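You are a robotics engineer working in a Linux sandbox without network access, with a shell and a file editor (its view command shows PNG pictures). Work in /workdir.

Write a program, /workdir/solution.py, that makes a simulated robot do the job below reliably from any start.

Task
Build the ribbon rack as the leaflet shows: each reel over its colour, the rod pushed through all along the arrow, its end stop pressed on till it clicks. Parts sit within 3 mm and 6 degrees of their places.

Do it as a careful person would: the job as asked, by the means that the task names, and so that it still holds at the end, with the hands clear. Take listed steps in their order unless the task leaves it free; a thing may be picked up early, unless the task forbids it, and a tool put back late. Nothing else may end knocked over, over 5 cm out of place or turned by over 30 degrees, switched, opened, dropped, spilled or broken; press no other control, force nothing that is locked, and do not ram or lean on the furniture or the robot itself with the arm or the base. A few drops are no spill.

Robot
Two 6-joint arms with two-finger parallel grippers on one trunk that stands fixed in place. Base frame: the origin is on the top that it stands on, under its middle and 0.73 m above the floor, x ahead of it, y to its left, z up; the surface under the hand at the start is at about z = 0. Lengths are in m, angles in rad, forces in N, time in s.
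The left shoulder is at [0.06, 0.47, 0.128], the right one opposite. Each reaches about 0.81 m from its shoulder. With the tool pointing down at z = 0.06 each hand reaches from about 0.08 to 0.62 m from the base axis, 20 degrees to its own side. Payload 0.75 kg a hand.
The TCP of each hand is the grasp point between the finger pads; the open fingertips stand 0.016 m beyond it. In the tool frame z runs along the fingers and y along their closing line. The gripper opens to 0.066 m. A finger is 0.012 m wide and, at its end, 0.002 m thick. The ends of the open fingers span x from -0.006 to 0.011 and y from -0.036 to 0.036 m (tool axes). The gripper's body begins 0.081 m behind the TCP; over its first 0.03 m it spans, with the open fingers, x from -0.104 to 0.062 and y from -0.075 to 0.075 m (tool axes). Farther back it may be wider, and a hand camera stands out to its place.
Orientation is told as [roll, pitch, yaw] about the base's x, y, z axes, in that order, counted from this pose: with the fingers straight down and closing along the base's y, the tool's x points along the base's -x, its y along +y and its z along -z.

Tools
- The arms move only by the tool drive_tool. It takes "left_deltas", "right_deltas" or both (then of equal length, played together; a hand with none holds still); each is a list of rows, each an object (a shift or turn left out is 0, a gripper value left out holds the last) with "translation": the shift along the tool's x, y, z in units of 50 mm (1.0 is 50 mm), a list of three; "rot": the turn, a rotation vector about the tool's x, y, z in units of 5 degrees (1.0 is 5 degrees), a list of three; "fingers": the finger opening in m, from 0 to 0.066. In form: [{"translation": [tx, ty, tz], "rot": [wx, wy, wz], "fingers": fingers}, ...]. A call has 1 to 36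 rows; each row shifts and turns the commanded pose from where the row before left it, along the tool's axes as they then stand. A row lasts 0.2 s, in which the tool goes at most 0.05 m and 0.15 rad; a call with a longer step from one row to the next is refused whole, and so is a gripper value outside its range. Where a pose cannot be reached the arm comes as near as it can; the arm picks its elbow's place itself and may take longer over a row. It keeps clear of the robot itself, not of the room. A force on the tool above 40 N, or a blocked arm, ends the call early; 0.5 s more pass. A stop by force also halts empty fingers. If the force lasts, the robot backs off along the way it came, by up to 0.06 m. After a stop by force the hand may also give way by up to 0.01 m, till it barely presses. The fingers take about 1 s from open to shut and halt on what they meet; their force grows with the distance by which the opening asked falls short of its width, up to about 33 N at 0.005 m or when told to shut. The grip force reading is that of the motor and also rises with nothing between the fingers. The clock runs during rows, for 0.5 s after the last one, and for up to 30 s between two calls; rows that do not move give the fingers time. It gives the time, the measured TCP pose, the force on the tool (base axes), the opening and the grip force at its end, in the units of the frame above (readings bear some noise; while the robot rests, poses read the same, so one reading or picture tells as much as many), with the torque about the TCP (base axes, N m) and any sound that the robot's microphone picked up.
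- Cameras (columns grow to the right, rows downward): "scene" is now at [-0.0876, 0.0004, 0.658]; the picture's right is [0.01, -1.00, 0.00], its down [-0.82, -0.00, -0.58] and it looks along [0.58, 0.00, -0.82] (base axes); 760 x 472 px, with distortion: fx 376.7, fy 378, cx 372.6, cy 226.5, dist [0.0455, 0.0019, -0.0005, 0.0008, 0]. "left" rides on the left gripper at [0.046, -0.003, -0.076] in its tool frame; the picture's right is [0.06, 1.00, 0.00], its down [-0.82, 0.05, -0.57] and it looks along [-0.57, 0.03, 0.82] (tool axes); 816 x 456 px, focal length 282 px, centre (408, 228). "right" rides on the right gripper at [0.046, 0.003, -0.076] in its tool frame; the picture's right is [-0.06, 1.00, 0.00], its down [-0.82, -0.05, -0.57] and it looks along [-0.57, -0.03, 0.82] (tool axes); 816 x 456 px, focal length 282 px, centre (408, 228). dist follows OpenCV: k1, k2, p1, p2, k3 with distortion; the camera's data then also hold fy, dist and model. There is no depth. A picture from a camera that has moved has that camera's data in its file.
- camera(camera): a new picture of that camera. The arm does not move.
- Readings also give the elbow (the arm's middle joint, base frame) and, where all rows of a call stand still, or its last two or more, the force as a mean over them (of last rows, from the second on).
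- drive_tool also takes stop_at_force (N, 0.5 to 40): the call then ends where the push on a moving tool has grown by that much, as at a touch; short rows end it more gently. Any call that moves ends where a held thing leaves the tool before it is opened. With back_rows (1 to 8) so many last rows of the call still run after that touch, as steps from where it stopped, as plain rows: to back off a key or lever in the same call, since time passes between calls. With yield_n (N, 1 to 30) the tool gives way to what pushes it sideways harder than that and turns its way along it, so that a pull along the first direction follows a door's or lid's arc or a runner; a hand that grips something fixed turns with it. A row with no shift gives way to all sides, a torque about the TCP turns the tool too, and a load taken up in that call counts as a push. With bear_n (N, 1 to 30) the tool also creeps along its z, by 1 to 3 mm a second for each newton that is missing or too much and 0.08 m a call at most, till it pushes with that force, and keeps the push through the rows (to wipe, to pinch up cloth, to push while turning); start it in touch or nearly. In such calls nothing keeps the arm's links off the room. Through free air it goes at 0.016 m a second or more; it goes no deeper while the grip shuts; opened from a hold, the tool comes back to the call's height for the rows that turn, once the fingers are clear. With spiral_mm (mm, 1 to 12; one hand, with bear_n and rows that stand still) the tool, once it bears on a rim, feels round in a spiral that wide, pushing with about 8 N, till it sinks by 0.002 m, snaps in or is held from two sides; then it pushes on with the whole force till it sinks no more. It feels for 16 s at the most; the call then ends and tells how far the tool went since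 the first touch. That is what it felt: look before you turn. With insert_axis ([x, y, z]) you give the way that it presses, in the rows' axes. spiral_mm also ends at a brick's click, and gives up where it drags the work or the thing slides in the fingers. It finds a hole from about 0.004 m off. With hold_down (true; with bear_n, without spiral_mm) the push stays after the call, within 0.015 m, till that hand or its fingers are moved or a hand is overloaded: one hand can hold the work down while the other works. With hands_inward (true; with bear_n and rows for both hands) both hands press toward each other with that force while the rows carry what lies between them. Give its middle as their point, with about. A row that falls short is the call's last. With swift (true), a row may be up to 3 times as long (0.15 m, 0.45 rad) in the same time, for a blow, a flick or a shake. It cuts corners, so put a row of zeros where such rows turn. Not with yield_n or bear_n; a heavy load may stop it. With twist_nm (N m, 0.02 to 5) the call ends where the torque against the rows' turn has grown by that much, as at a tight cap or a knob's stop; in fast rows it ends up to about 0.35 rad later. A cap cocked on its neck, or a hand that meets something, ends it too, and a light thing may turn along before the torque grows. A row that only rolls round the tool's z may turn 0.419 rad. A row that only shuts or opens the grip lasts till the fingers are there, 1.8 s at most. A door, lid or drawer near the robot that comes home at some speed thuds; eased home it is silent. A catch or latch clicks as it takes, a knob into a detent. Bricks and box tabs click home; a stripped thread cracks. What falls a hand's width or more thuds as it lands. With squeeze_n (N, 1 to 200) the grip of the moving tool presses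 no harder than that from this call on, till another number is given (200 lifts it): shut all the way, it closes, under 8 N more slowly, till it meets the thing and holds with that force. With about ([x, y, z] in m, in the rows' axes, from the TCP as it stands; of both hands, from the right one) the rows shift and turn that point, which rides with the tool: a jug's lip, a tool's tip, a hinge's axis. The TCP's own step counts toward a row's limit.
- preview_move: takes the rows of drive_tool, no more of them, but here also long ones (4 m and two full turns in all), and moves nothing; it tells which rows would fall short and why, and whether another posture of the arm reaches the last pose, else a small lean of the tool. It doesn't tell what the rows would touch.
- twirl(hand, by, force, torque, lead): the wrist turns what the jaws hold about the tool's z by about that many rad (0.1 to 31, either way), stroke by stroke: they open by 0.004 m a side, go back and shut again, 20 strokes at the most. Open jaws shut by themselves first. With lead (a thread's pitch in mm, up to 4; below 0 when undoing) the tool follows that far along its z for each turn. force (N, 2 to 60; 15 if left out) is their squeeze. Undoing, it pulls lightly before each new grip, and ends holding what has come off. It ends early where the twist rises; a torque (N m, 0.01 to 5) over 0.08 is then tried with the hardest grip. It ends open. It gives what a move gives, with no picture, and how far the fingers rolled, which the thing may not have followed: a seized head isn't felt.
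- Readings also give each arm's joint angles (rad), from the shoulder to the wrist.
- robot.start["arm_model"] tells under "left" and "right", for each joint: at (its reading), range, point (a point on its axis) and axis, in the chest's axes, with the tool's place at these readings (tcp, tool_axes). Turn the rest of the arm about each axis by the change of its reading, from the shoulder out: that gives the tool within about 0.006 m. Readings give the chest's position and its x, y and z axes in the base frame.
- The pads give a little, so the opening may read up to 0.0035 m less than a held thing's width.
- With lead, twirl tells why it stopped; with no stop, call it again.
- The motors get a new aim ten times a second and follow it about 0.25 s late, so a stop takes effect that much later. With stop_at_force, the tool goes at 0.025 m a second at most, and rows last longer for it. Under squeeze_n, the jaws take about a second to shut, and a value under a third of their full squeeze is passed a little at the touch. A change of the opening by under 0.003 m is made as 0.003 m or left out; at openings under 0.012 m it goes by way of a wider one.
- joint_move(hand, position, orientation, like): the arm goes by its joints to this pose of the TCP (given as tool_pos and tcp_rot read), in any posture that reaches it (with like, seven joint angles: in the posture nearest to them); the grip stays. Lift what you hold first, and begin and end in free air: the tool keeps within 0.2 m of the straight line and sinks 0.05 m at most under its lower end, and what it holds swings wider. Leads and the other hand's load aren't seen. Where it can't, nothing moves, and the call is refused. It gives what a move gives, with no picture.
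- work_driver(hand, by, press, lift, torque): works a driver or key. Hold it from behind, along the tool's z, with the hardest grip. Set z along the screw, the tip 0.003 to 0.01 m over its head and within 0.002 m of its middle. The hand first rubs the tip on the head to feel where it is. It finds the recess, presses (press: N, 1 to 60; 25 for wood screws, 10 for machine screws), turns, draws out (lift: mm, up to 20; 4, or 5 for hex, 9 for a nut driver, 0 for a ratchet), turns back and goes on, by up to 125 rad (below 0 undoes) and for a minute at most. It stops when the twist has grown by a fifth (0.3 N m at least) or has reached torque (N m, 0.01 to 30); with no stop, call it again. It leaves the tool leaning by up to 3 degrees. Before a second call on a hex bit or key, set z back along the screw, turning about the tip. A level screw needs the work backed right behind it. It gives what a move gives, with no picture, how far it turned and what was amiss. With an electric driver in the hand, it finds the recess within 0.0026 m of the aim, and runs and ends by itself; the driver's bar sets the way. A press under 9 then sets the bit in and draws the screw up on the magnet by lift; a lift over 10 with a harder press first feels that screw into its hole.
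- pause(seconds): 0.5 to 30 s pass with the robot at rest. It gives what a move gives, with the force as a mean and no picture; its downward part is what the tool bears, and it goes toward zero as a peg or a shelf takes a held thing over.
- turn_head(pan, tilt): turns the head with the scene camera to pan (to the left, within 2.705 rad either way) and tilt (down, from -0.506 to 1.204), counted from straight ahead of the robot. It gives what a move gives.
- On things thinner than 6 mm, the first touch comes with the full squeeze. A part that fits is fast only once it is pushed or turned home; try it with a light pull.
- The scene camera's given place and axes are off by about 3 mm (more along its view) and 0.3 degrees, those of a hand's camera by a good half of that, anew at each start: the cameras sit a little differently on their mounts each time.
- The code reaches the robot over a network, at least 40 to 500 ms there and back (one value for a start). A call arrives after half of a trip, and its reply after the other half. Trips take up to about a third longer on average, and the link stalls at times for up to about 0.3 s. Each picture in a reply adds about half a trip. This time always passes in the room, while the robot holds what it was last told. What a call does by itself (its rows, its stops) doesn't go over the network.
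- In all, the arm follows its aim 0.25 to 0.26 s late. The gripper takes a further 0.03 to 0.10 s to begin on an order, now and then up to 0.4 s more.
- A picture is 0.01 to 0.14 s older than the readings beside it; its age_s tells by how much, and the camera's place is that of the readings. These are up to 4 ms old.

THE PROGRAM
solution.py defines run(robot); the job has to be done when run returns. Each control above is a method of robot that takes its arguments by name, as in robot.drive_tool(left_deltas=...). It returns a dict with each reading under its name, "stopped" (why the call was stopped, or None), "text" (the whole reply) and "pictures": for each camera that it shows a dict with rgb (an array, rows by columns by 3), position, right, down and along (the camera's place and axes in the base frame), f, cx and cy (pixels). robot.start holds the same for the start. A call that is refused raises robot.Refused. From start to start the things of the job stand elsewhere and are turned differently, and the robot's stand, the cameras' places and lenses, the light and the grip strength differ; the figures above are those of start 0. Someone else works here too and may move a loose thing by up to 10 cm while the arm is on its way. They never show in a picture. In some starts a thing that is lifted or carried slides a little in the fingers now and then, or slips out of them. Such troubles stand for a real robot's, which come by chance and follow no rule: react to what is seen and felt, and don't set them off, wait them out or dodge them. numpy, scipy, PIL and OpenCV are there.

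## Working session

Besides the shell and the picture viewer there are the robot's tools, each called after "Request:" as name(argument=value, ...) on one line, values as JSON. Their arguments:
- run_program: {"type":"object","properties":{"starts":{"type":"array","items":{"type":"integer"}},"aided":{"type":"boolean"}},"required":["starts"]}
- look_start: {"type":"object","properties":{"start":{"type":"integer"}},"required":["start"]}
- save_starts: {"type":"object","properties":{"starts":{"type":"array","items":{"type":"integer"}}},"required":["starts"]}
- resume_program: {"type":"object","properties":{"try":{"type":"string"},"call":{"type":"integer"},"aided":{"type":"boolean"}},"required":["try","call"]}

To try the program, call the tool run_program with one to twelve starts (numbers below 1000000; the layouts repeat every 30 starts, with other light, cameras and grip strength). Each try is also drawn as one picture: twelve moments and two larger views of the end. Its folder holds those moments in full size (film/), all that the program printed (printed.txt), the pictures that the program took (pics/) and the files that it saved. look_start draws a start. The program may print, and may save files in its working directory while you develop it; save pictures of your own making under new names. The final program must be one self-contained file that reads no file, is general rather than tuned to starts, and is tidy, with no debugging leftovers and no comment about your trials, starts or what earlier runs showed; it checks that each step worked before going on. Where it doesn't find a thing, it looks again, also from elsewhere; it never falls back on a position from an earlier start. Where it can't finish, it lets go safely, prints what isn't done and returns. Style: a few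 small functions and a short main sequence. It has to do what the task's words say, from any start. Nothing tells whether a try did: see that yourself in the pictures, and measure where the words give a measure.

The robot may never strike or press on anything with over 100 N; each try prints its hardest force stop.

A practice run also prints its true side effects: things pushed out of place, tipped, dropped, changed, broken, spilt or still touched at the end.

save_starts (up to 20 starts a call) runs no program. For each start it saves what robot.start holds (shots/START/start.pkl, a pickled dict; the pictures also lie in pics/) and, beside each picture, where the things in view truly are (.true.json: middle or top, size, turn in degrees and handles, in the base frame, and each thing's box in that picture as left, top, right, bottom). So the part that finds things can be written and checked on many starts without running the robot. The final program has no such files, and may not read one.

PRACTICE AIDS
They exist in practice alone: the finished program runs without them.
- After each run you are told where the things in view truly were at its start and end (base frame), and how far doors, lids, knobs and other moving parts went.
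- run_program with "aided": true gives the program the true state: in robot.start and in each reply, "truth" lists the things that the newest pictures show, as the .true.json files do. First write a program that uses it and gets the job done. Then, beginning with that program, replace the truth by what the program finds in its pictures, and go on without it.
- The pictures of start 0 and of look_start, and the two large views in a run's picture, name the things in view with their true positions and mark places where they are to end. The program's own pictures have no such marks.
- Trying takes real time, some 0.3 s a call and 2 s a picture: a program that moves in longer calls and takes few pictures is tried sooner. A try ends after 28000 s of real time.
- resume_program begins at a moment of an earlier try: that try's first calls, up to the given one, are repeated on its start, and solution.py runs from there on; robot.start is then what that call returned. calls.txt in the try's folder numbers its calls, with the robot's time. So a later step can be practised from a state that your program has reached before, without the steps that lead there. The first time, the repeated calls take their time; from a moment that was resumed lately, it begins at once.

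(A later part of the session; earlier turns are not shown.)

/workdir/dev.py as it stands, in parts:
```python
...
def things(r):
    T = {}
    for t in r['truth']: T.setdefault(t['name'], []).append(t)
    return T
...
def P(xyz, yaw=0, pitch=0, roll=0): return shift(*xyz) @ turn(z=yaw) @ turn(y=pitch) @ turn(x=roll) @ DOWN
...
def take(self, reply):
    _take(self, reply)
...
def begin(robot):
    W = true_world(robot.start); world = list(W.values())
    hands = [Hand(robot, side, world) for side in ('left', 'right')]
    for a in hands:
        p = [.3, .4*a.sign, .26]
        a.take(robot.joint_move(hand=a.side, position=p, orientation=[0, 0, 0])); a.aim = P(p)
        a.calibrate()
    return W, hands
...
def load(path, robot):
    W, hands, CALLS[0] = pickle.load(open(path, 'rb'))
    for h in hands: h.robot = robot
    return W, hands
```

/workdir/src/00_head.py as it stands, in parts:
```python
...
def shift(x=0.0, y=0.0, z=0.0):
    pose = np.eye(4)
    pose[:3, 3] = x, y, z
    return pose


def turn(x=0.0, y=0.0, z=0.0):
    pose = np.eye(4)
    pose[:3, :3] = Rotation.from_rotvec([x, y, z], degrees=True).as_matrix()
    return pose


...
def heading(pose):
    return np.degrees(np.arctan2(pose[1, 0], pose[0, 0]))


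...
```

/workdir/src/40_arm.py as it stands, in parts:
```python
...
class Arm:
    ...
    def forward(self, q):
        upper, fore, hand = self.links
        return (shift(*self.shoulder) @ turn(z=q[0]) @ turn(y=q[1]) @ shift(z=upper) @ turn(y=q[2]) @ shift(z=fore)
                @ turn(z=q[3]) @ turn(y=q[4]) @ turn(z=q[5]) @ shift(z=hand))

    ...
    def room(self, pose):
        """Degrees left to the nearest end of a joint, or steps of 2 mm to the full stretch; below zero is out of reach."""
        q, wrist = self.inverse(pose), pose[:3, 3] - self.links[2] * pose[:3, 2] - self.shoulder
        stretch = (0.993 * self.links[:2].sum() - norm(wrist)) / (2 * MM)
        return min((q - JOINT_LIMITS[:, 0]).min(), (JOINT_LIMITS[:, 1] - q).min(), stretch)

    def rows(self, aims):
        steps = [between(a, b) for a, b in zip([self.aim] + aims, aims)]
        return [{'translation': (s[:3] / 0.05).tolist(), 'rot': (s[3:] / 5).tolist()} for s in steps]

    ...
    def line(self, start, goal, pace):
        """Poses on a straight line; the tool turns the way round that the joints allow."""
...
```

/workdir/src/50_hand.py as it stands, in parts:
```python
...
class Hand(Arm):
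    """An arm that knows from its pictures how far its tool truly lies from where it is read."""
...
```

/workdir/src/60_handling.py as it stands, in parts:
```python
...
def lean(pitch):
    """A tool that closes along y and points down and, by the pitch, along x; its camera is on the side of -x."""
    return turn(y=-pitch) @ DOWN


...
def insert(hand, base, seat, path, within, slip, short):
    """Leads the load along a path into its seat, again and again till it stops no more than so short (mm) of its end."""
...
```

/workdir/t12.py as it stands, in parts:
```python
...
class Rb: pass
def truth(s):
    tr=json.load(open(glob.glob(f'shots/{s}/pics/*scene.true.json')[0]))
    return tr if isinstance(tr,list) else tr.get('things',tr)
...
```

View /workdir/runs/022_start0/film.png

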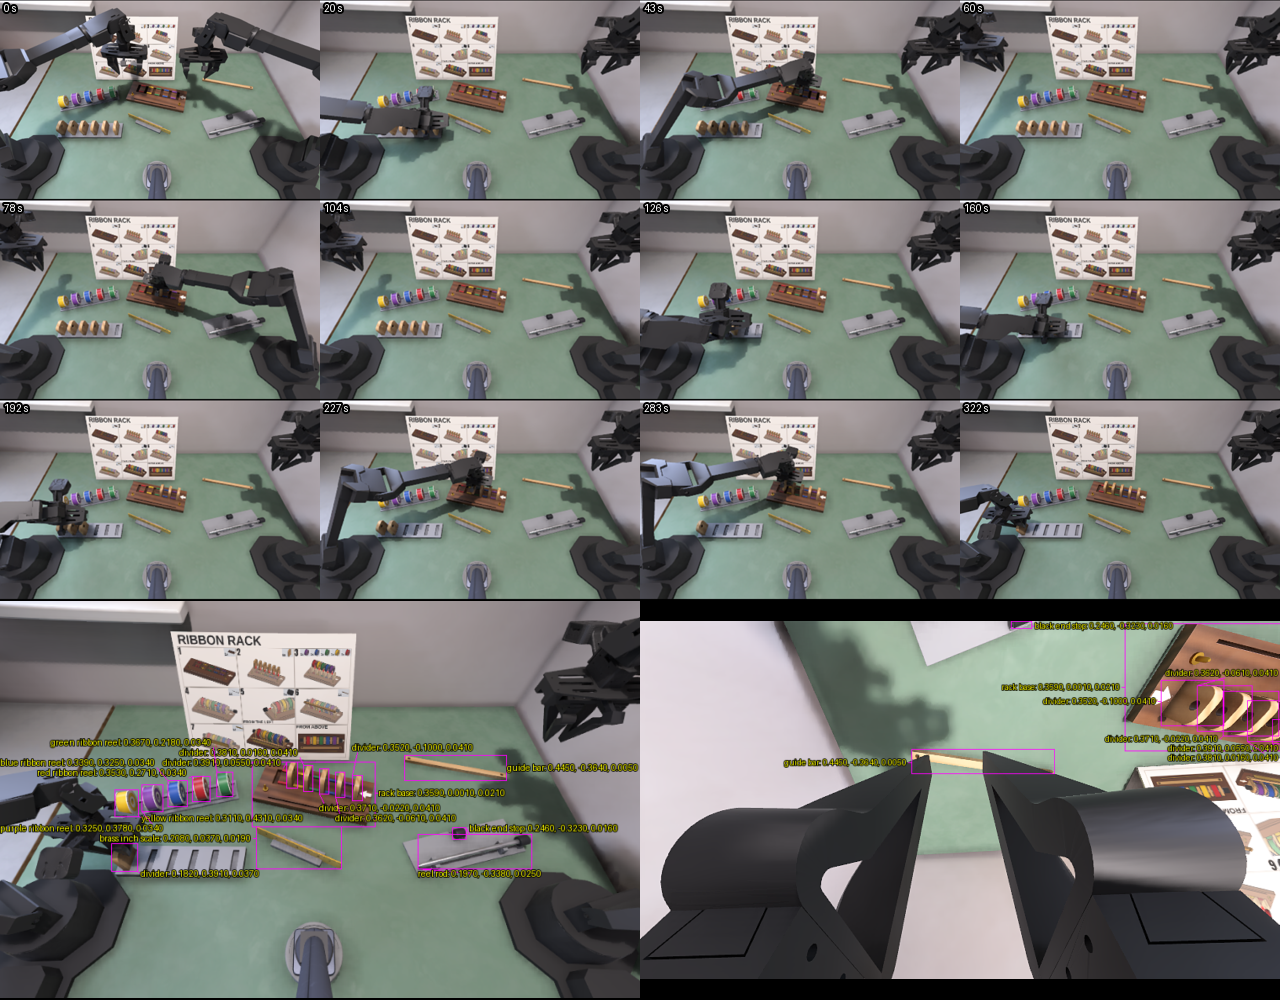

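```bash
cd /workdir; python - <<'E'
import pickle, numpy as np
np.set_printoptions(precision=2, suppress=True, linewidth=170)
L=pickle.load(open('runs/022_start0/log.pkl','rb'))
for l in L:
    if 25<l['t']<50 or 205<l['t']<245 or 280<l['t']<297: print(l['side'], l['t'], l['n'], l['q'], l['q']-l['aim'], l['f'])
E
cat > t15.py <<'E'
from dev import *
from t12 import truth, Rb
for s in range(30):
    T=things({'truth':truth(s)})
    D=sorted(T['divider'],key=lambda t:np.hypot(t['centre'][0]-.06,t['centre'][1]-.47))[0]
    o=[('div',D['centre'][:2],round(np.hypot(D['centre'][0]-.06,D['centre'][1]-.47),3),D['yaw'])]
    for n in ('reel rod','black end stop','guide bar'):
        if n in T: t=T[n][0]; o.append((n[-4:],t['centre'][:2],round(np.hypot(t['centre'][0]-.06,t['centre'][1]+.47),3),t['yaw']))
    print(s,*[' '.join(map(str,x)) for x in o],sep=' | ')
E
python t15.py | sed 's/np.float64//g'
cat > solution.py <<'E'
import sys; sys.path.insert(0,'/workdir')
from dev import *
def run(robot):
    W, hands = begin(robot); L = hands[0]
    first = True
    for x, y in ((.182,.39), (.16,.39), (.14,.39), (.12,.37), (.1,.35), (.2,.43), (.18,.45), (.16,.47), (.06,.33)):
        out = []
        for yaw in (0, 180, -30, 30, 90, -90):
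            for pitch in (0, 15, 30):
                g = shift(x, y, .035) @ turn(z=yaw) @ lean(pitch)
                if L.room(g) < 0: out.append('-'); continue
                aims = [L.line(L.aim, shift(z=.12) @ g, 1)[k] for k in (len(L.line(L.aim, shift(z=.12) @ g, 1))//2, -1)] + [g]
                r = robot.preview_move(left_deltas=L.rows(aims))
                t = r['text']
                if first or (x, y, yaw, pitch) in ((.182, .39, 180, 0), (.14,.39,0,15)): print(r.keys(), t); first = False
                out.append('X' if 'short' in t and 'no row' not in t.lower() else 'o')
                pickle.dump(t, open('t_%g_%g_%d_%d.txt' % (x,y,yaw,pitch), 'wb'))
            out.append(' ')
        print(x, y, '%.3f' % np.hypot(x-.06, y-.47), ''.join(out))
E
```

```text
left 26.1 4 [ -82.28   12.37  115.61   29.21   51.62 -102.4 ] [-0.1   1.42  0.77  0.08 -0.21 -0.51] [ 0.8  0.8 -6.8]
left 27.7 4 [-82.07   3.99 106.83  24.59  66.58 -93.32] [-0.02  1.55  0.54  0.05 -0.24 -0.04] [ 0.5 -1.5 -6.5]
left 31.5 15 [-63.62  57.31  36.85  16.59  78.92 -53.28] [-0.14  1.09 -0.39 -0.25  0.59  0.03] [ 3.5 -7.7  2.6]
left 33.6 2 [-63.49  57.18  39.46  16.24  75.87 -53.75] [-0.37  2.19  0.3   0.22  0.12 -0.36] [  9.7 -21.3  -0.7]
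left 37.0 10 [-63.04  57.33  39.58  15.9   75.77 -53.45] [ 0.21  0.41  0.66 -0.27  0.06 -0.02] [-4.9  7.7  0.9]
left 39.8 10 [-63.08  57.93  38.89  15.86  75.89 -53.29] [ 0.17  0.85  0.42 -0.42  0.06  0.06] [-8.1 15.6 -1.4]
left 42.6 10 [-63.12  57.09  39.12  16.03  75.74 -53.53] [ 0.12  0.25  0.57 -0.35 -0.11 -0.14] [ 0.5 -3.2  4.1]
left 45.2 9 [-63.08  57.28  38.91  16.08  75.88 -53.22] [ 0.17  0.24  0.4  -0.31 -0.06  0.08] [ 1.9 -3.2  3.9]
left 49.0 15 [-63.36  52.71  52.48  18.73  61.16 -58.67] [ 0.03  2.27 -0.35 -0.48  0.65  0.31] [  6.8 -13.6   0.8]
left 206.2 4 [-74.95 -24.22 128.87  22.6   67.73 -82.71] [-0.17  0.44  1.06  0.01 -0.08  0.  ] [-0.4 -0.8 -6.1]
left 210.1 15 [-60.16  49.62  50.12  15.61  72.11 -50.7 ] [ 0.12  0.82 -0.83 -0.46  0.59  0.54] [ 0.1 -2.1  3.5]
left 212.5 2 [-60.28  49.71  52.28  15.79  69.51 -51.86] [ 0.38  1.78 -0.7  -0.42  0.46  0.69] [  5.6 -10.    0.8]
left 215.8 9 [-60.58  49.94  54.07  16.18  68.42 -53.15] [ 0.07  0.09  0.49 -0.22 -0.05 -0.2 ] [ 1.  -2.   4.5]
left 218.8 11 [-60.46  49.93  53.    15.92  68.85 -52.24] [ 0.19  0.19  0.22 -0.37 -0.03  0.07] [ 1.  -1.8  4.1]
left 221.6 10 [-60.53  49.81  53.62  16.16  68.41 -52.59] [ 0.12  0.15  0.87 -0.2  -0.52 -0.22] [ 2.1 -4.6  3.4]
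left 224.4 10 [-60.58  49.89  52.88  16.13  69.2  -52.45] [ 0.06  0.22  0.45 -0.17  0.02 -0.19] [-1.1  3.   2.3]
left 227.2 10 [-60.57  49.92  52.76  16.    69.14 -52.37] [ 0.08  0.29  0.29 -0.26  0.07 -0.15] [-0.5  2.   2. ]
left 230.0 10 [-60.66  50.11  53.13  16.08  68.88 -52.35] [-0.01  0.52  0.6  -0.2  -0.13 -0.14] [-4.5  8.7 -1.1]
left 232.7 10 [-60.57  49.79  52.63  15.9   69.01 -52.28] [ 0.08  0.3   0.15 -0.37 -0.01 -0.07] [ 1.  -1.6  4.3]
left 235.3 9 [-60.52  49.81  53.17  15.98  68.84 -52.12] [ 0.13  0.31  0.61 -0.33 -0.16  0.11] [ 2.4 -4.3  3.3]
left 239.1 15 [-60.37  46.56  63.86  19.    55.25 -57.38] [ 0.28  2.36 -0.25 -0.24  0.54  0.25] [  5.7 -11.3   0.4]
left 242.5 4 [-60.75  45.8   63.34  18.65  56.06 -56.92] [ 0.19  2.2   1.04 -0.02 -0.32 -0.36] [-0.6 -0.6 -6.4]
left 243.8 2 [-60.85  43.62  61.33  17.89  59.91 -55.5 ] [ 0.09  1.67  1.99  0.15 -1.01 -0.63] [ 1.1 -1.6 -5.8]
left 283.3 43 [-57.47  44.1   60.02  16.35  69.18 -48.55] [-0.22  0.23  0.35 -0.41  0.06  0.07] [ 1.6 -1.7  4.1]
left 285.8 2 [-57.07  44.29  61.96  16.09  65.24 -49.97] [-0.41  1.16 -0.01  0.08  0.28 -0.02] [ 2.5 -5.4  1.4]
left 289.3 10 [-56.99  44.64  63.39  15.97  63.59 -50.43] [-0.14  0.25  0.78 -0.01 -0.58 -0.47] [-2.   3.8  1.7]
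left 292.1 10 [-56.9   44.51  62.36  15.49  64.8  -49.88] [-0.05  0.36  0.28 -0.28  0.01 -0.25] [-1.4  2.3  1.8]
left 295.9 15 [-56.75  41.55  72.57  18.46  50.88 -54.92] [-0.21  2.08  0.07 -0.12  0.17 -0.32] [  8.8 -14.   -3.1]
0 | div [0.182, 0.39] 0.146 -90.0 |  rod [0.197, -0.338] 0.19 15.0 | stop [0.246, -0.323] 0.237 -165.0 |  bar [0.445, -0.364] 0.399 76.0
1 | div [0.205, 0.323] 0.206 -107.0 |  rod [0.241, -0.403] 0.193 15.0 | stop [0.29, -0.389] 0.244 -165.0 |  bar [0.444, -0.345] 0.404 75.0
2 | div [0.247, 0.402] 0.199 -90.0 |  rod [0.239, -0.293] 0.252 0.0 | stop [0.291, -0.291] 0.292 -179.0 |  bar [0.476, -0.357] 0.431 110.0
3 | div [0.324, 0.368] 0.283 -98.0 |  rod [0.259, -0.37] 0.223 -13.0 | stop [0.309, -0.381] 0.264 167.0 |  bar [0.522, -0.415] 0.465 -33.0
4 | div [0.241, 0.324] 0.233 -113.0 |  rod [0.231, -0.362] 0.202 -15.0 | stop [0.28, -0.373] 0.24 165.0 |  bar [0.505, -0.412] 0.449 -98.0
5 | div [0.263, 0.4] 0.215 -114.0 |  rod [0.174, -0.29] 0.213 5.0 | stop [0.225, -0.285] 0.248 -175.0 |  bar [0.408, -0.372] 0.362 -95.0
6 | div [0.211, 0.341] 0.199 -120.0 |  rod [0.216, -0.407] 0.168 2.0 | stop [0.267, -0.403] 0.218 -178.0 |  bar [0.522, -0.377] 0.471 -160.0
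7 | div [0.21, 0.313] 0.217 -81.0 |  rod [0.211, -0.332] 0.205 -7.0 | stop [0.262, -0.337] 0.242 173.0 |  bar [0.439, -0.282] 0.423 -9.0
8 | div [0.221, 0.38] 0.184 -86.0 |  rod [0.159, -0.249] 0.242 6.0 | stop [0.209, -0.242] 0.272 -174.0 |  bar [0.326, -0.376] 0.282 -81.0
9 | div [0.277, 0.397] 0.229 -91.0 |  rod [0.207, -0.382] 0.171 0.0 | stop [0.258, -0.381] 0.217 -180.0 |  bar [0.483, -0.43] 0.425 -98.0
10 | div [0.116, 0.336] 0.145 -84.0 |  rod [0.243, -0.315] 0.24 -8.0 | stop [0.294, -0.32] 0.278 172.0 |  bar [0.491, -0.363] 0.444 -73.0
11 | div [0.166, 0.363] 0.151 -62.0 |  rod [0.241, -0.373] 0.205 15.0 | stop [0.29, -0.359] 0.255 -165.0 |  bar [0.538, -0.445] 0.479 -37.0
12 | div [0.16, 0.346] 0.159 -72.0 |  rod [0.188, -0.351] 0.175 -2.0 | stop [0.24, -0.352] 0.215 178.0 |  bar [0.384, -0.376] 0.337 99.0
13 | div [0.177, 0.392] 0.141 -66.0 |  rod [0.21, -0.338] 0.2 -9.0 | stop [0.261, -0.345] 0.237 171.0 |  bar [0.494, -0.4] 0.44 158.0
14 | div [0.092, 0.309] 0.164 -93.0 |  rod [0.187, -0.406] 0.142 8.0 | stop [0.238, -0.397] 0.192 -172.0 |  bar [0.371, -0.366] 0.328 -80.0
15 | div [0.22, 0.43] 0.165 -105.0 |  rod [0.214, -0.336] 0.204 24.0 | stop [0.26, -0.314] 0.254 -156.0 |  bar [0.361, -0.317] 0.338 -95.0
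16 | div [0.215, 0.361] 0.189 -95.0 |  rod [0.277, -0.38] 0.235 10.0 | stop [0.328, -0.37] 0.286 -170.0 |  bar [0.471, -0.387] 0.419 121.0
17 | div [0.222, 0.364] 0.194 -106.0 |  rod [0.212, -0.382] 0.176 27.0 | stop [0.257, -0.357] 0.227 -153.0 |  bar [0.483, -0.461] 0.423 158.0
18 | div [0.226, 0.346] 0.207 -89.0 |  rod [0.251, -0.399] 0.204 15.0 | stop [0.3, -0.384] 0.255 -165.0 |  bar [0.531, -0.392] 0.477 -129.0
19 | div [0.131, 0.359] 0.132 -63.0 |  rod [0.177, -0.313] 0.196 16.0 | stop [0.225, -0.298] 0.238 -164.0 |  bar [0.38, -0.305] 0.36 -62.0
20 | div [0.193, 0.392] 0.154 -92.0 |  rod [0.154, -0.213] 0.274 -24.0 | stop [0.201, -0.232] 0.277 156.0 |  bar [0.476, -0.259] 0.466 19.0
21 | div [0.218, 0.364] 0.19 -70.0 |  rod [0.238, -0.393] 0.194 17.0 | stop [0.287, -0.377] 0.245 -163.0 |  bar [0.042, -0.217] 0.254 -97.0
22 | div [0.226, 0.389] 0.185 -83.0 |  rod [0.209, -0.354] 0.189 23.0 | stop [0.255, -0.333] 0.238 -157.0 |  bar [0.573, -0.397] 0.518 2.0
23 | div [0.108, 0.28] 0.196 -93.0 |  rod [0.24, -0.341] 0.221 6.0 | stop [0.291, -0.334] 0.268 -174.0 |  bar [0.385, -0.378] 0.338 86.0
24 | div [0.207, 0.405] 0.161 -92.0 |  rod [0.134, -0.246] 0.236 -1.0 | stop [0.185, -0.245] 0.257 179.0 |  bar [0.351, -0.398] 0.3 -25.0
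25 | div [0.207, 0.35] 0.19 -118.0 |  rod [0.258, -0.401] 0.21 -1.0 | stop [0.309, -0.4] 0.259 179.0 |  bar [0.458, -0.476] 0.398 26.0
26 | div [0.164, 0.319] 0.183 -75.0 |  rod [0.286, -0.36] 0.251 -8.0 | stop [0.337, -0.366] 0.296 172.0 |  bar [0.484, -0.374] 0.435 -100.0
27 | div [0.199, 0.405] 0.153 -77.0 |  rod [0.277, -0.337] 0.255 12.0 | stop [0.327, -0.325] 0.304 -168.0 |  bar [0.464, -0.398] 0.41 99.0
28 | div [0.226, 0.395] 0.182 -97.0 |  rod [0.29, -0.386] 0.245 2.0 | stop [0.341, -0.383] 0.294 -178.0 |  bar [0.518, -0.424] 0.46 109.0
29 | div [0.099, 0.328] 0.147 -73.0 |  rod [0.182, -0.381] 0.151 0.0 | stop [0.233, -0.38] 0.195 180.0 |  bar [0.415, -0.377] 0.367 95.0
```

Request:
run_program(starts=[0], aided=true)

```text
start 0: the program ran to its end; ended at 48 s after 151 calls; force stops 0; side effects: none; picture: runs/023_start0/film.png
truly, at the start (base frame, m): rack base middle [0.359, 0.001, 0.021], turned -104.0 degrees; divider middle [0.182, 0.39, 0.037], turned -90.0 degrees; divider middle [0.182, 0.346, 0.037], turned -90.0 degrees; divider middle [0.181, 0.302, 0.037], turned -90.0 degrees; divider middle [0.181, 0.258, 0.037], turned -90.0 degrees; divider middle [0.181, 0.214, 0.037], turned -90.0 degrees; divider middle [0.181, 0.17, 0.037], turned -90.0 degrees; red ribbon reel middle [0.353, 0.271, 0.034], turned 15.0 degrees; yellow ribbon reel middle [0.311, 0.431, 0.034], turned 15.0 degrees; green ribbon reel middle [0.367, 0.218, 0.034], turned 15.0 degrees; blue ribbon reel middle [0.339, 0.325, 0.034], turned 15.0 degrees; purple ribbon reel middle [0.325, 0.378, 0.034], turned 15.0 degrees; reel rod middle [0.197, -0.338, 0.025], turned 15.0 degrees; guide bar middle [0.445, -0.364, 0.005], turned 76.0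 degrees; brass inch scale middle [0.208, 0.037, 0.019], turned -114.0 degrees; black end stop middle [0.246, -0.323, 0.016], turned -165.0 degrees
truly, at the end (base frame, m): rack base middle [0.359, 0.001, 0.021], turned -104.0 degrees; divider middle [0.182, 0.39, 0.037], turned -90.0 degrees; divider middle [0.182, 0.346, 0.037], turned -90.0 degrees; divider middle [0.181, 0.302, 0.037], turned -90.0 degrees; divider middle [0.181, 0.258, 0.037], turned -90.0 degrees; divider middle [0.181, 0.214, 0.037], turned -90.0 degrees; divider middle [0.181, 0.17, 0.037], turned -90.0 degrees; red ribbon reel middle [0.353, 0.271, 0.034], turned 15.0 degrees; yellow ribbon reel middle [0.311, 0.431, 0.034], turned 15.0 degrees; green ribbon reel middle [0.367, 0.218, 0.034], turned 15.0 degrees; blue ribbon reel middle [0.339, 0.325, 0.034], turned 15.0 degrees; purple ribbon reel middle [0.325, 0.378, 0.034], turned 15.0 degrees; reel rod middle [0.197, -0.338, 0.025], turned 15.0 degrees; guide bar middle [0.445, -0.364, 0.005], turned 76.0 degrees; brass inch scale middle [0.208, 0.037, 0.019], turned -114.0 degrees; black end stop middle [0.246, -0.323, 0.016], turned -165.0 degrees
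calibrate 0.76 [-1.5 0.5 -1.9 -0.0 -0.1 -0.0]
calibrate 0.89 [-0.7 0.4 0.3 -0.0 -0.1 -0.2]
dict_keys(['stopped', 'text', 'left hand would fall short', 'truth', 'pictures']) left hand would fall short: row 3 (row 3: the arm would meet the robot's body; short by 0.037 m and 0.0 rad; no clear posture reaches the last pose from here; it does with the tool turned by [0.192, 0.192, 0.0] rad about the base axes)
dict_keys(['stopped', 'text', 'left hand would fall short', 'truth', 'pictures']) left hand would fall short: row 3 (row 3: the arm would meet the robot's body; short by 0.034 m and 0.0 rad; no clear posture reaches the last pose from here; it does with the tool turned by [0.0, 0.262, 0.0] rad about the base axes)
0.182 0.39 0.146 XXX Xoo oXX XXX XXX XXX 
0.16 0.39 0.128 XXX XXX XX- XXX XXX XXX 
dict_keys(['stopped', 'text', 'left hand would fall short', 'truth', 'pictures']) left hand would fall short: row 3 (row 3: the arm would meet the robot's body; short by 0.07 m and 0.0 rad; no clear posture reaches the last pose from here)
0.14 0.39 0.113 XXX XXX XX- XXX XXX XXX 
0.12 0.37 0.117 XXX XXX XXX XXX XXX XXX 
0.1 0.35 0.126 XXX XXX XXX XXX XX- XXX 
0.2 0.43 0.146 oXX oo- XXX XXX XXX XXX 
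0.18 0.45 0.122 XX- X-- XXX XXX XXX XXX 
0.16 0.47 0.100 XX- --- XXX XXX XXX XXX 
0.06 0.33 0.140 XXX XXX XXX XXX --- oX-
```

```bash
cd /workdir; cat > t16.py <<'E'
from dev import *
from t12 import Rb
rb=Rb(); rb.start=pickle.load(open('shots/0/start.pkl','rb')); A=Arm(rb,'left')
L=pickle.load(open('runs/022_start0/log.pkl','rb'))
im=np.full((900,1200,3),255,np.uint8)
for l in L:
    r=norm(A.forward(l['q'])[:2,3]-A.shoulder[:2]); d=l['q']-l['aim']
    for j in range(6):
        x0,y0=(j%3)*400,(j//3)*450
        cv2.circle(im,(int(x0+r*550),int(y0+300-d[j]*100)),2,(0,0,255) if l['n'] in(9,10,11) else (255,0,0),-1)
for j in range(6):
    x0,y0=(j%3)*400,(j//3)*450
    for v in (-1,0,1,2): cv2.line(im,(x0,y0+300-v*100),(x0+390,y0+300-v*100),(0,0,0) if v==0 else (190,190,190))
    for r in (0,.2,.4,.6): cv2.line(im,(int(x0+r*550),y0+50),(int(x0+r*550),y0+420),(190,190,190))
cv2.imwrite('v/a.png',im)
E
python t16.py
cat > solution.py <<'E'
import sys; sys.path.insert(0,'/workdir')
from dev import *
import re
def run(robot):
    hands = [Hand(robot, side, []) for side in ('left', 'right')]
    for a in hands:
        p = [.3, .4*a.sign, .26]
        a.take(robot.joint_move(hand=a.side, position=p, orientation=[0, 0, 0])); a.aim = P(p)
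    L = hands[0]; rng = np.random.default_rng(0); data = []; t0 = time.time()
    while len(data) < 700:
        r, az = rng.uniform(.11, .23), rng.uniform(-90, 0)
        g = shift(*L.shoulder[:2]) @ turn(z=az) @ shift(r, 0, rng.uniform(.02, .07)) @ turn(z=rng.uniform(-170, 170)) @ lean(rng.uniform(-30, 45))
        if L.room(g) < 3: continue
        top = shift(*(g[:2,3]-L.shoulder[:2])/r*.1, .12) @ g
        if L.room(top) < 0: continue
        line = L.line(L.aim, top, 1)
        t = robot.preview_move(left_deltas=L.rows([line[len(line)//2], top, g]))['text']
        data.append((g, t))
    pickle.dump(data, open('prev.pkl', 'wb')); print(time.time()-t0)
E
```

```text
(no output)
```

Request:
run_program(starts=[0], aided=true)

```text
start 0: the program ran to its end; ended at 205 s after 702 calls; force stops 0; side effects: none; picture: runs/024_start0/film.png
truly, at the start (base frame, m): rack base middle [0.359, 0.001, 0.021], turned -104.0 degrees; divider middle [0.182, 0.39, 0.037], turned -90.0 degrees; divider middle [0.182, 0.346, 0.037], turned -90.0 degrees; divider middle [0.181, 0.302, 0.037], turned -90.0 degrees; divider middle [0.181, 0.258, 0.037], turned -90.0 degrees; divider middle [0.181, 0.214, 0.037], turned -90.0 degrees; divider middle [0.181, 0.17, 0.037], turned -90.0 degrees; red ribbon reel middle [0.353, 0.271, 0.034], turned 15.0 degrees; yellow ribbon reel middle [0.311, 0.431, 0.034], turned 15.0 degrees; green ribbon reel middle [0.367, 0.218, 0.034], turned 15.0 degrees; blue ribbon reel middle [0.339, 0.325, 0.034], turned 15.0 degrees; purple ribbon reel middle [0.325, 0.378, 0.034], turned 15.0 degrees; reel rod middle [0.197, -0.338, 0.025], turned 15.0 degrees; guide bar middle [0.445, -0.364, 0.005], turned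 76.0 degrees; brass inch scale middle [0.208, 0.037, 0.019], turned -114.0 degrees; black end stop middle [0.246, -0.323, 0.016], turned -165.0 degrees
truly, at the end (base frame, m): rack base middle [0.359, 0.001, 0.021], turned -104.0 degrees; divider middle [0.182, 0.39, 0.037], turned -90.0 degrees; divider middle [0.182, 0.346, 0.037], turned -90.0 degrees; divider middle [0.181, 0.302, 0.037], turned -90.0 degrees; divider middle [0.181, 0.258, 0.037], turned -90.0 degrees; divider middle [0.181, 0.214, 0.037], turned -90.0 degrees; divider middle [0.181, 0.17, 0.037], turned -90.0 degrees; red ribbon reel middle [0.353, 0.271, 0.034], turned 15.0 degrees; yellow ribbon reel middle [0.311, 0.431, 0.034], turned 15.0 degrees; green ribbon reel middle [0.367, 0.218, 0.034], turned 15.0 degrees; blue ribbon reel middle [0.339, 0.325, 0.034], turned 15.0 degrees; purple ribbon reel middle [0.325, 0.378, 0.034], turned 15.0 degrees; reel rod middle [0.197, -0.338, 0.025], turned 15.0 degrees; guide bar middle [0.445, -0.364, 0.005], turned 76.0 degrees; brass inch scale middle [0.208, 0.037, 0.019], turned -114.0 degrees; black end stop middle [0.246, -0.323, 0.016], turned -165.0 degrees
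156.54340362548828
```

View /workdir/v/a.png

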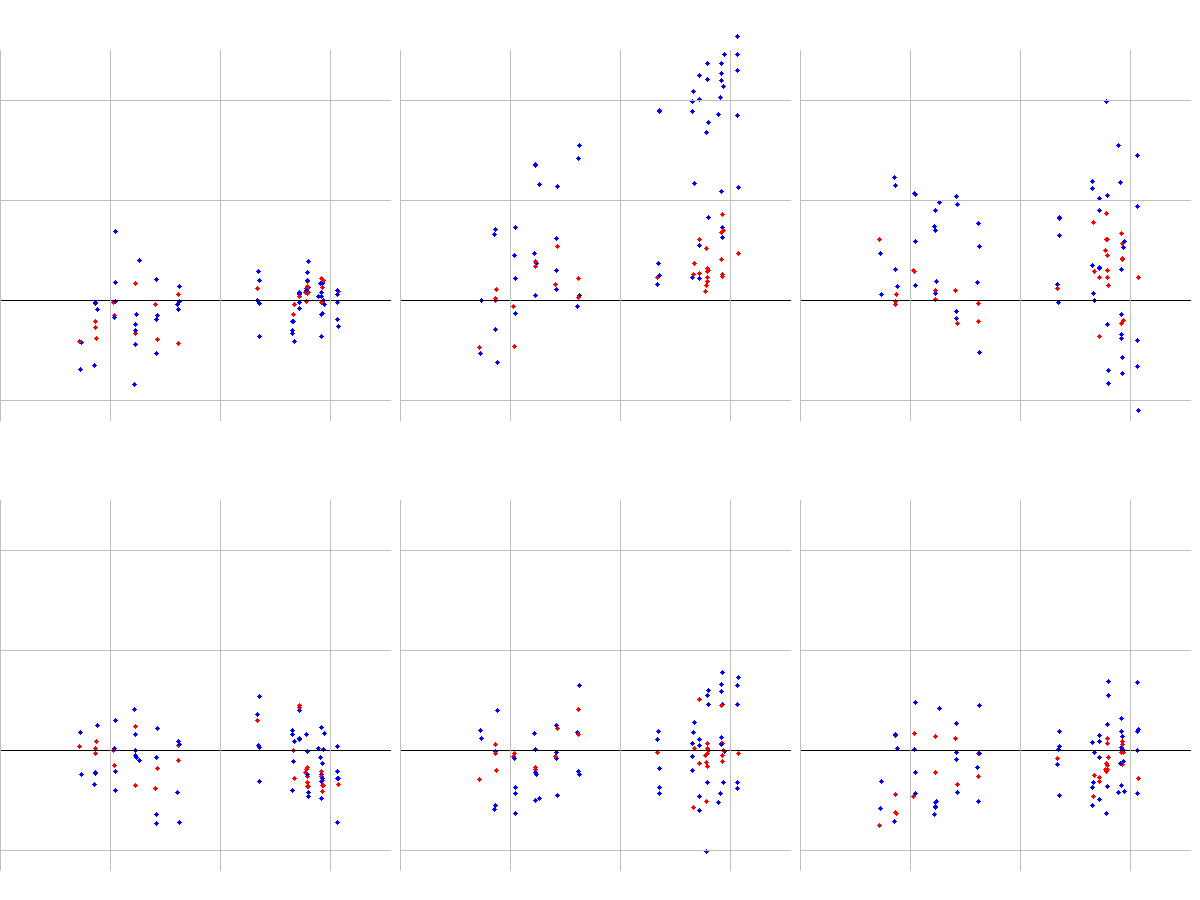

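```bash
cd /workdir; cat > t17.py <<'E'
from dev import *
from t12 import Rb
import re, collections
from scipy.optimize import differential_evolution
rb=Rb(); rb.start=pickle.load(open('shots/0/start.pkl','rb')); A=Arm(rb,'left')
D=pickle.load(open('runs/024_start0/prev.pkl','rb'))
print(collections.Counter(re.sub(r'[-\d.]+','#',t.split(';')[0]) for g,t in D).most_common(12))
G=[];Y=[];S=[]
for g,t in D:
    m=re.search(r'short: (rows? [\d, ]+)',t)
    if m and m.group(1).strip()!='row 3': continue
    G.append(g); Y.append(m is not None); S.append(float(re.search(r'short by ([\d.]+)',t).group(1)) if m else 0)
G=np.array(G);Y=np.array(Y);S=np.array(S); print(len(Y),Y.mean())
rel=G.copy(); rel[:,:2,3]-=A.shoulder[:2]
pickle.dump((rel,Y,S),open('v/coll.pkl','wb'))
def clear(p):
    pts=np.array([[p[0],0,p[1]],[p[2],0,p[3]],[p[4],p[5],p[6]],[p[4],-p[5],p[6]],[p[7],p[5],p[6]],[p[7],-p[5],p[6]],[0,0,0]])*1e-3
    w=np.einsum('nij,kj->nki',rel[:,:3,:3],pts)+rel[:,None,:3,3]
    return (np.hypot(w[...,0]-p[10]*1e-3,w[...,1]-p[11]*1e-3)-1e-3*(p[8]+p[9]*(w[...,2]-.12)*10)).min(1)*1000
def loss(p):
    c=clear(p); return np.log1p(np.exp(np.clip(np.where(Y,c,-c)/2,-30,30))).mean()
r=differential_evolution(loss,[(20,120),(-150,-50),(-140,-40),(-160,-60),(0,60),(30,110),(-140,-60),(-60,0),(60,140),(-40,40),(-20,20),(-20,20)],seed=1,maxiter=150,popsize=12,tol=1e-4)
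c=clear(r.x); print(r.x.round(),r.fun,((c<0)!=Y).mean(),np.sort(c[Y])[-10:],np.sort(c[~Y])[:10])
im=np.full((500,1400,3),255,np.uint8)
for g,y in zip(rel,Y):
    az=np.degrees(np.arctan2(g[1,3],g[0,3])); yaw=(heading(g@DOWN)-az+180)%360-180
    mid=g[:3,3]-.09*g[:3,2]
    cv2.circle(im,(int(700+yaw*3.8),int(500-(norm(mid[:2])-.05)*2200)),3,(0,0,255) if y else (0,160,0),-1)
for r_ in (.1,.15,.2): cv2.line(im,(0,int(500-(r_-.05)*2200)),(1400,int(500-(r_-.05)*2200)),(150,150,150))
cv2.imwrite('v/a.png',im)
E
python t17.py
```

```text
[('every row is in reach', 404), ("left hand would fall short: row # (row #: the arm would meet the robot's body", 296)]
700 0.4228571428571429
[  20.  -58.  -63. -160.   22.   52.  -60.  -17.  106.  -32.    8.    2.] 0.13306701271627414 0.05 [1.198 1.634 2.378 2.689 3.535 5.822 6.033 8.059 8.247 8.765] [-21.108 -18.747 -13.025  -4.834  -4.087  -2.941  -2.933  -2.097  -1.883  -1.5  ]
```

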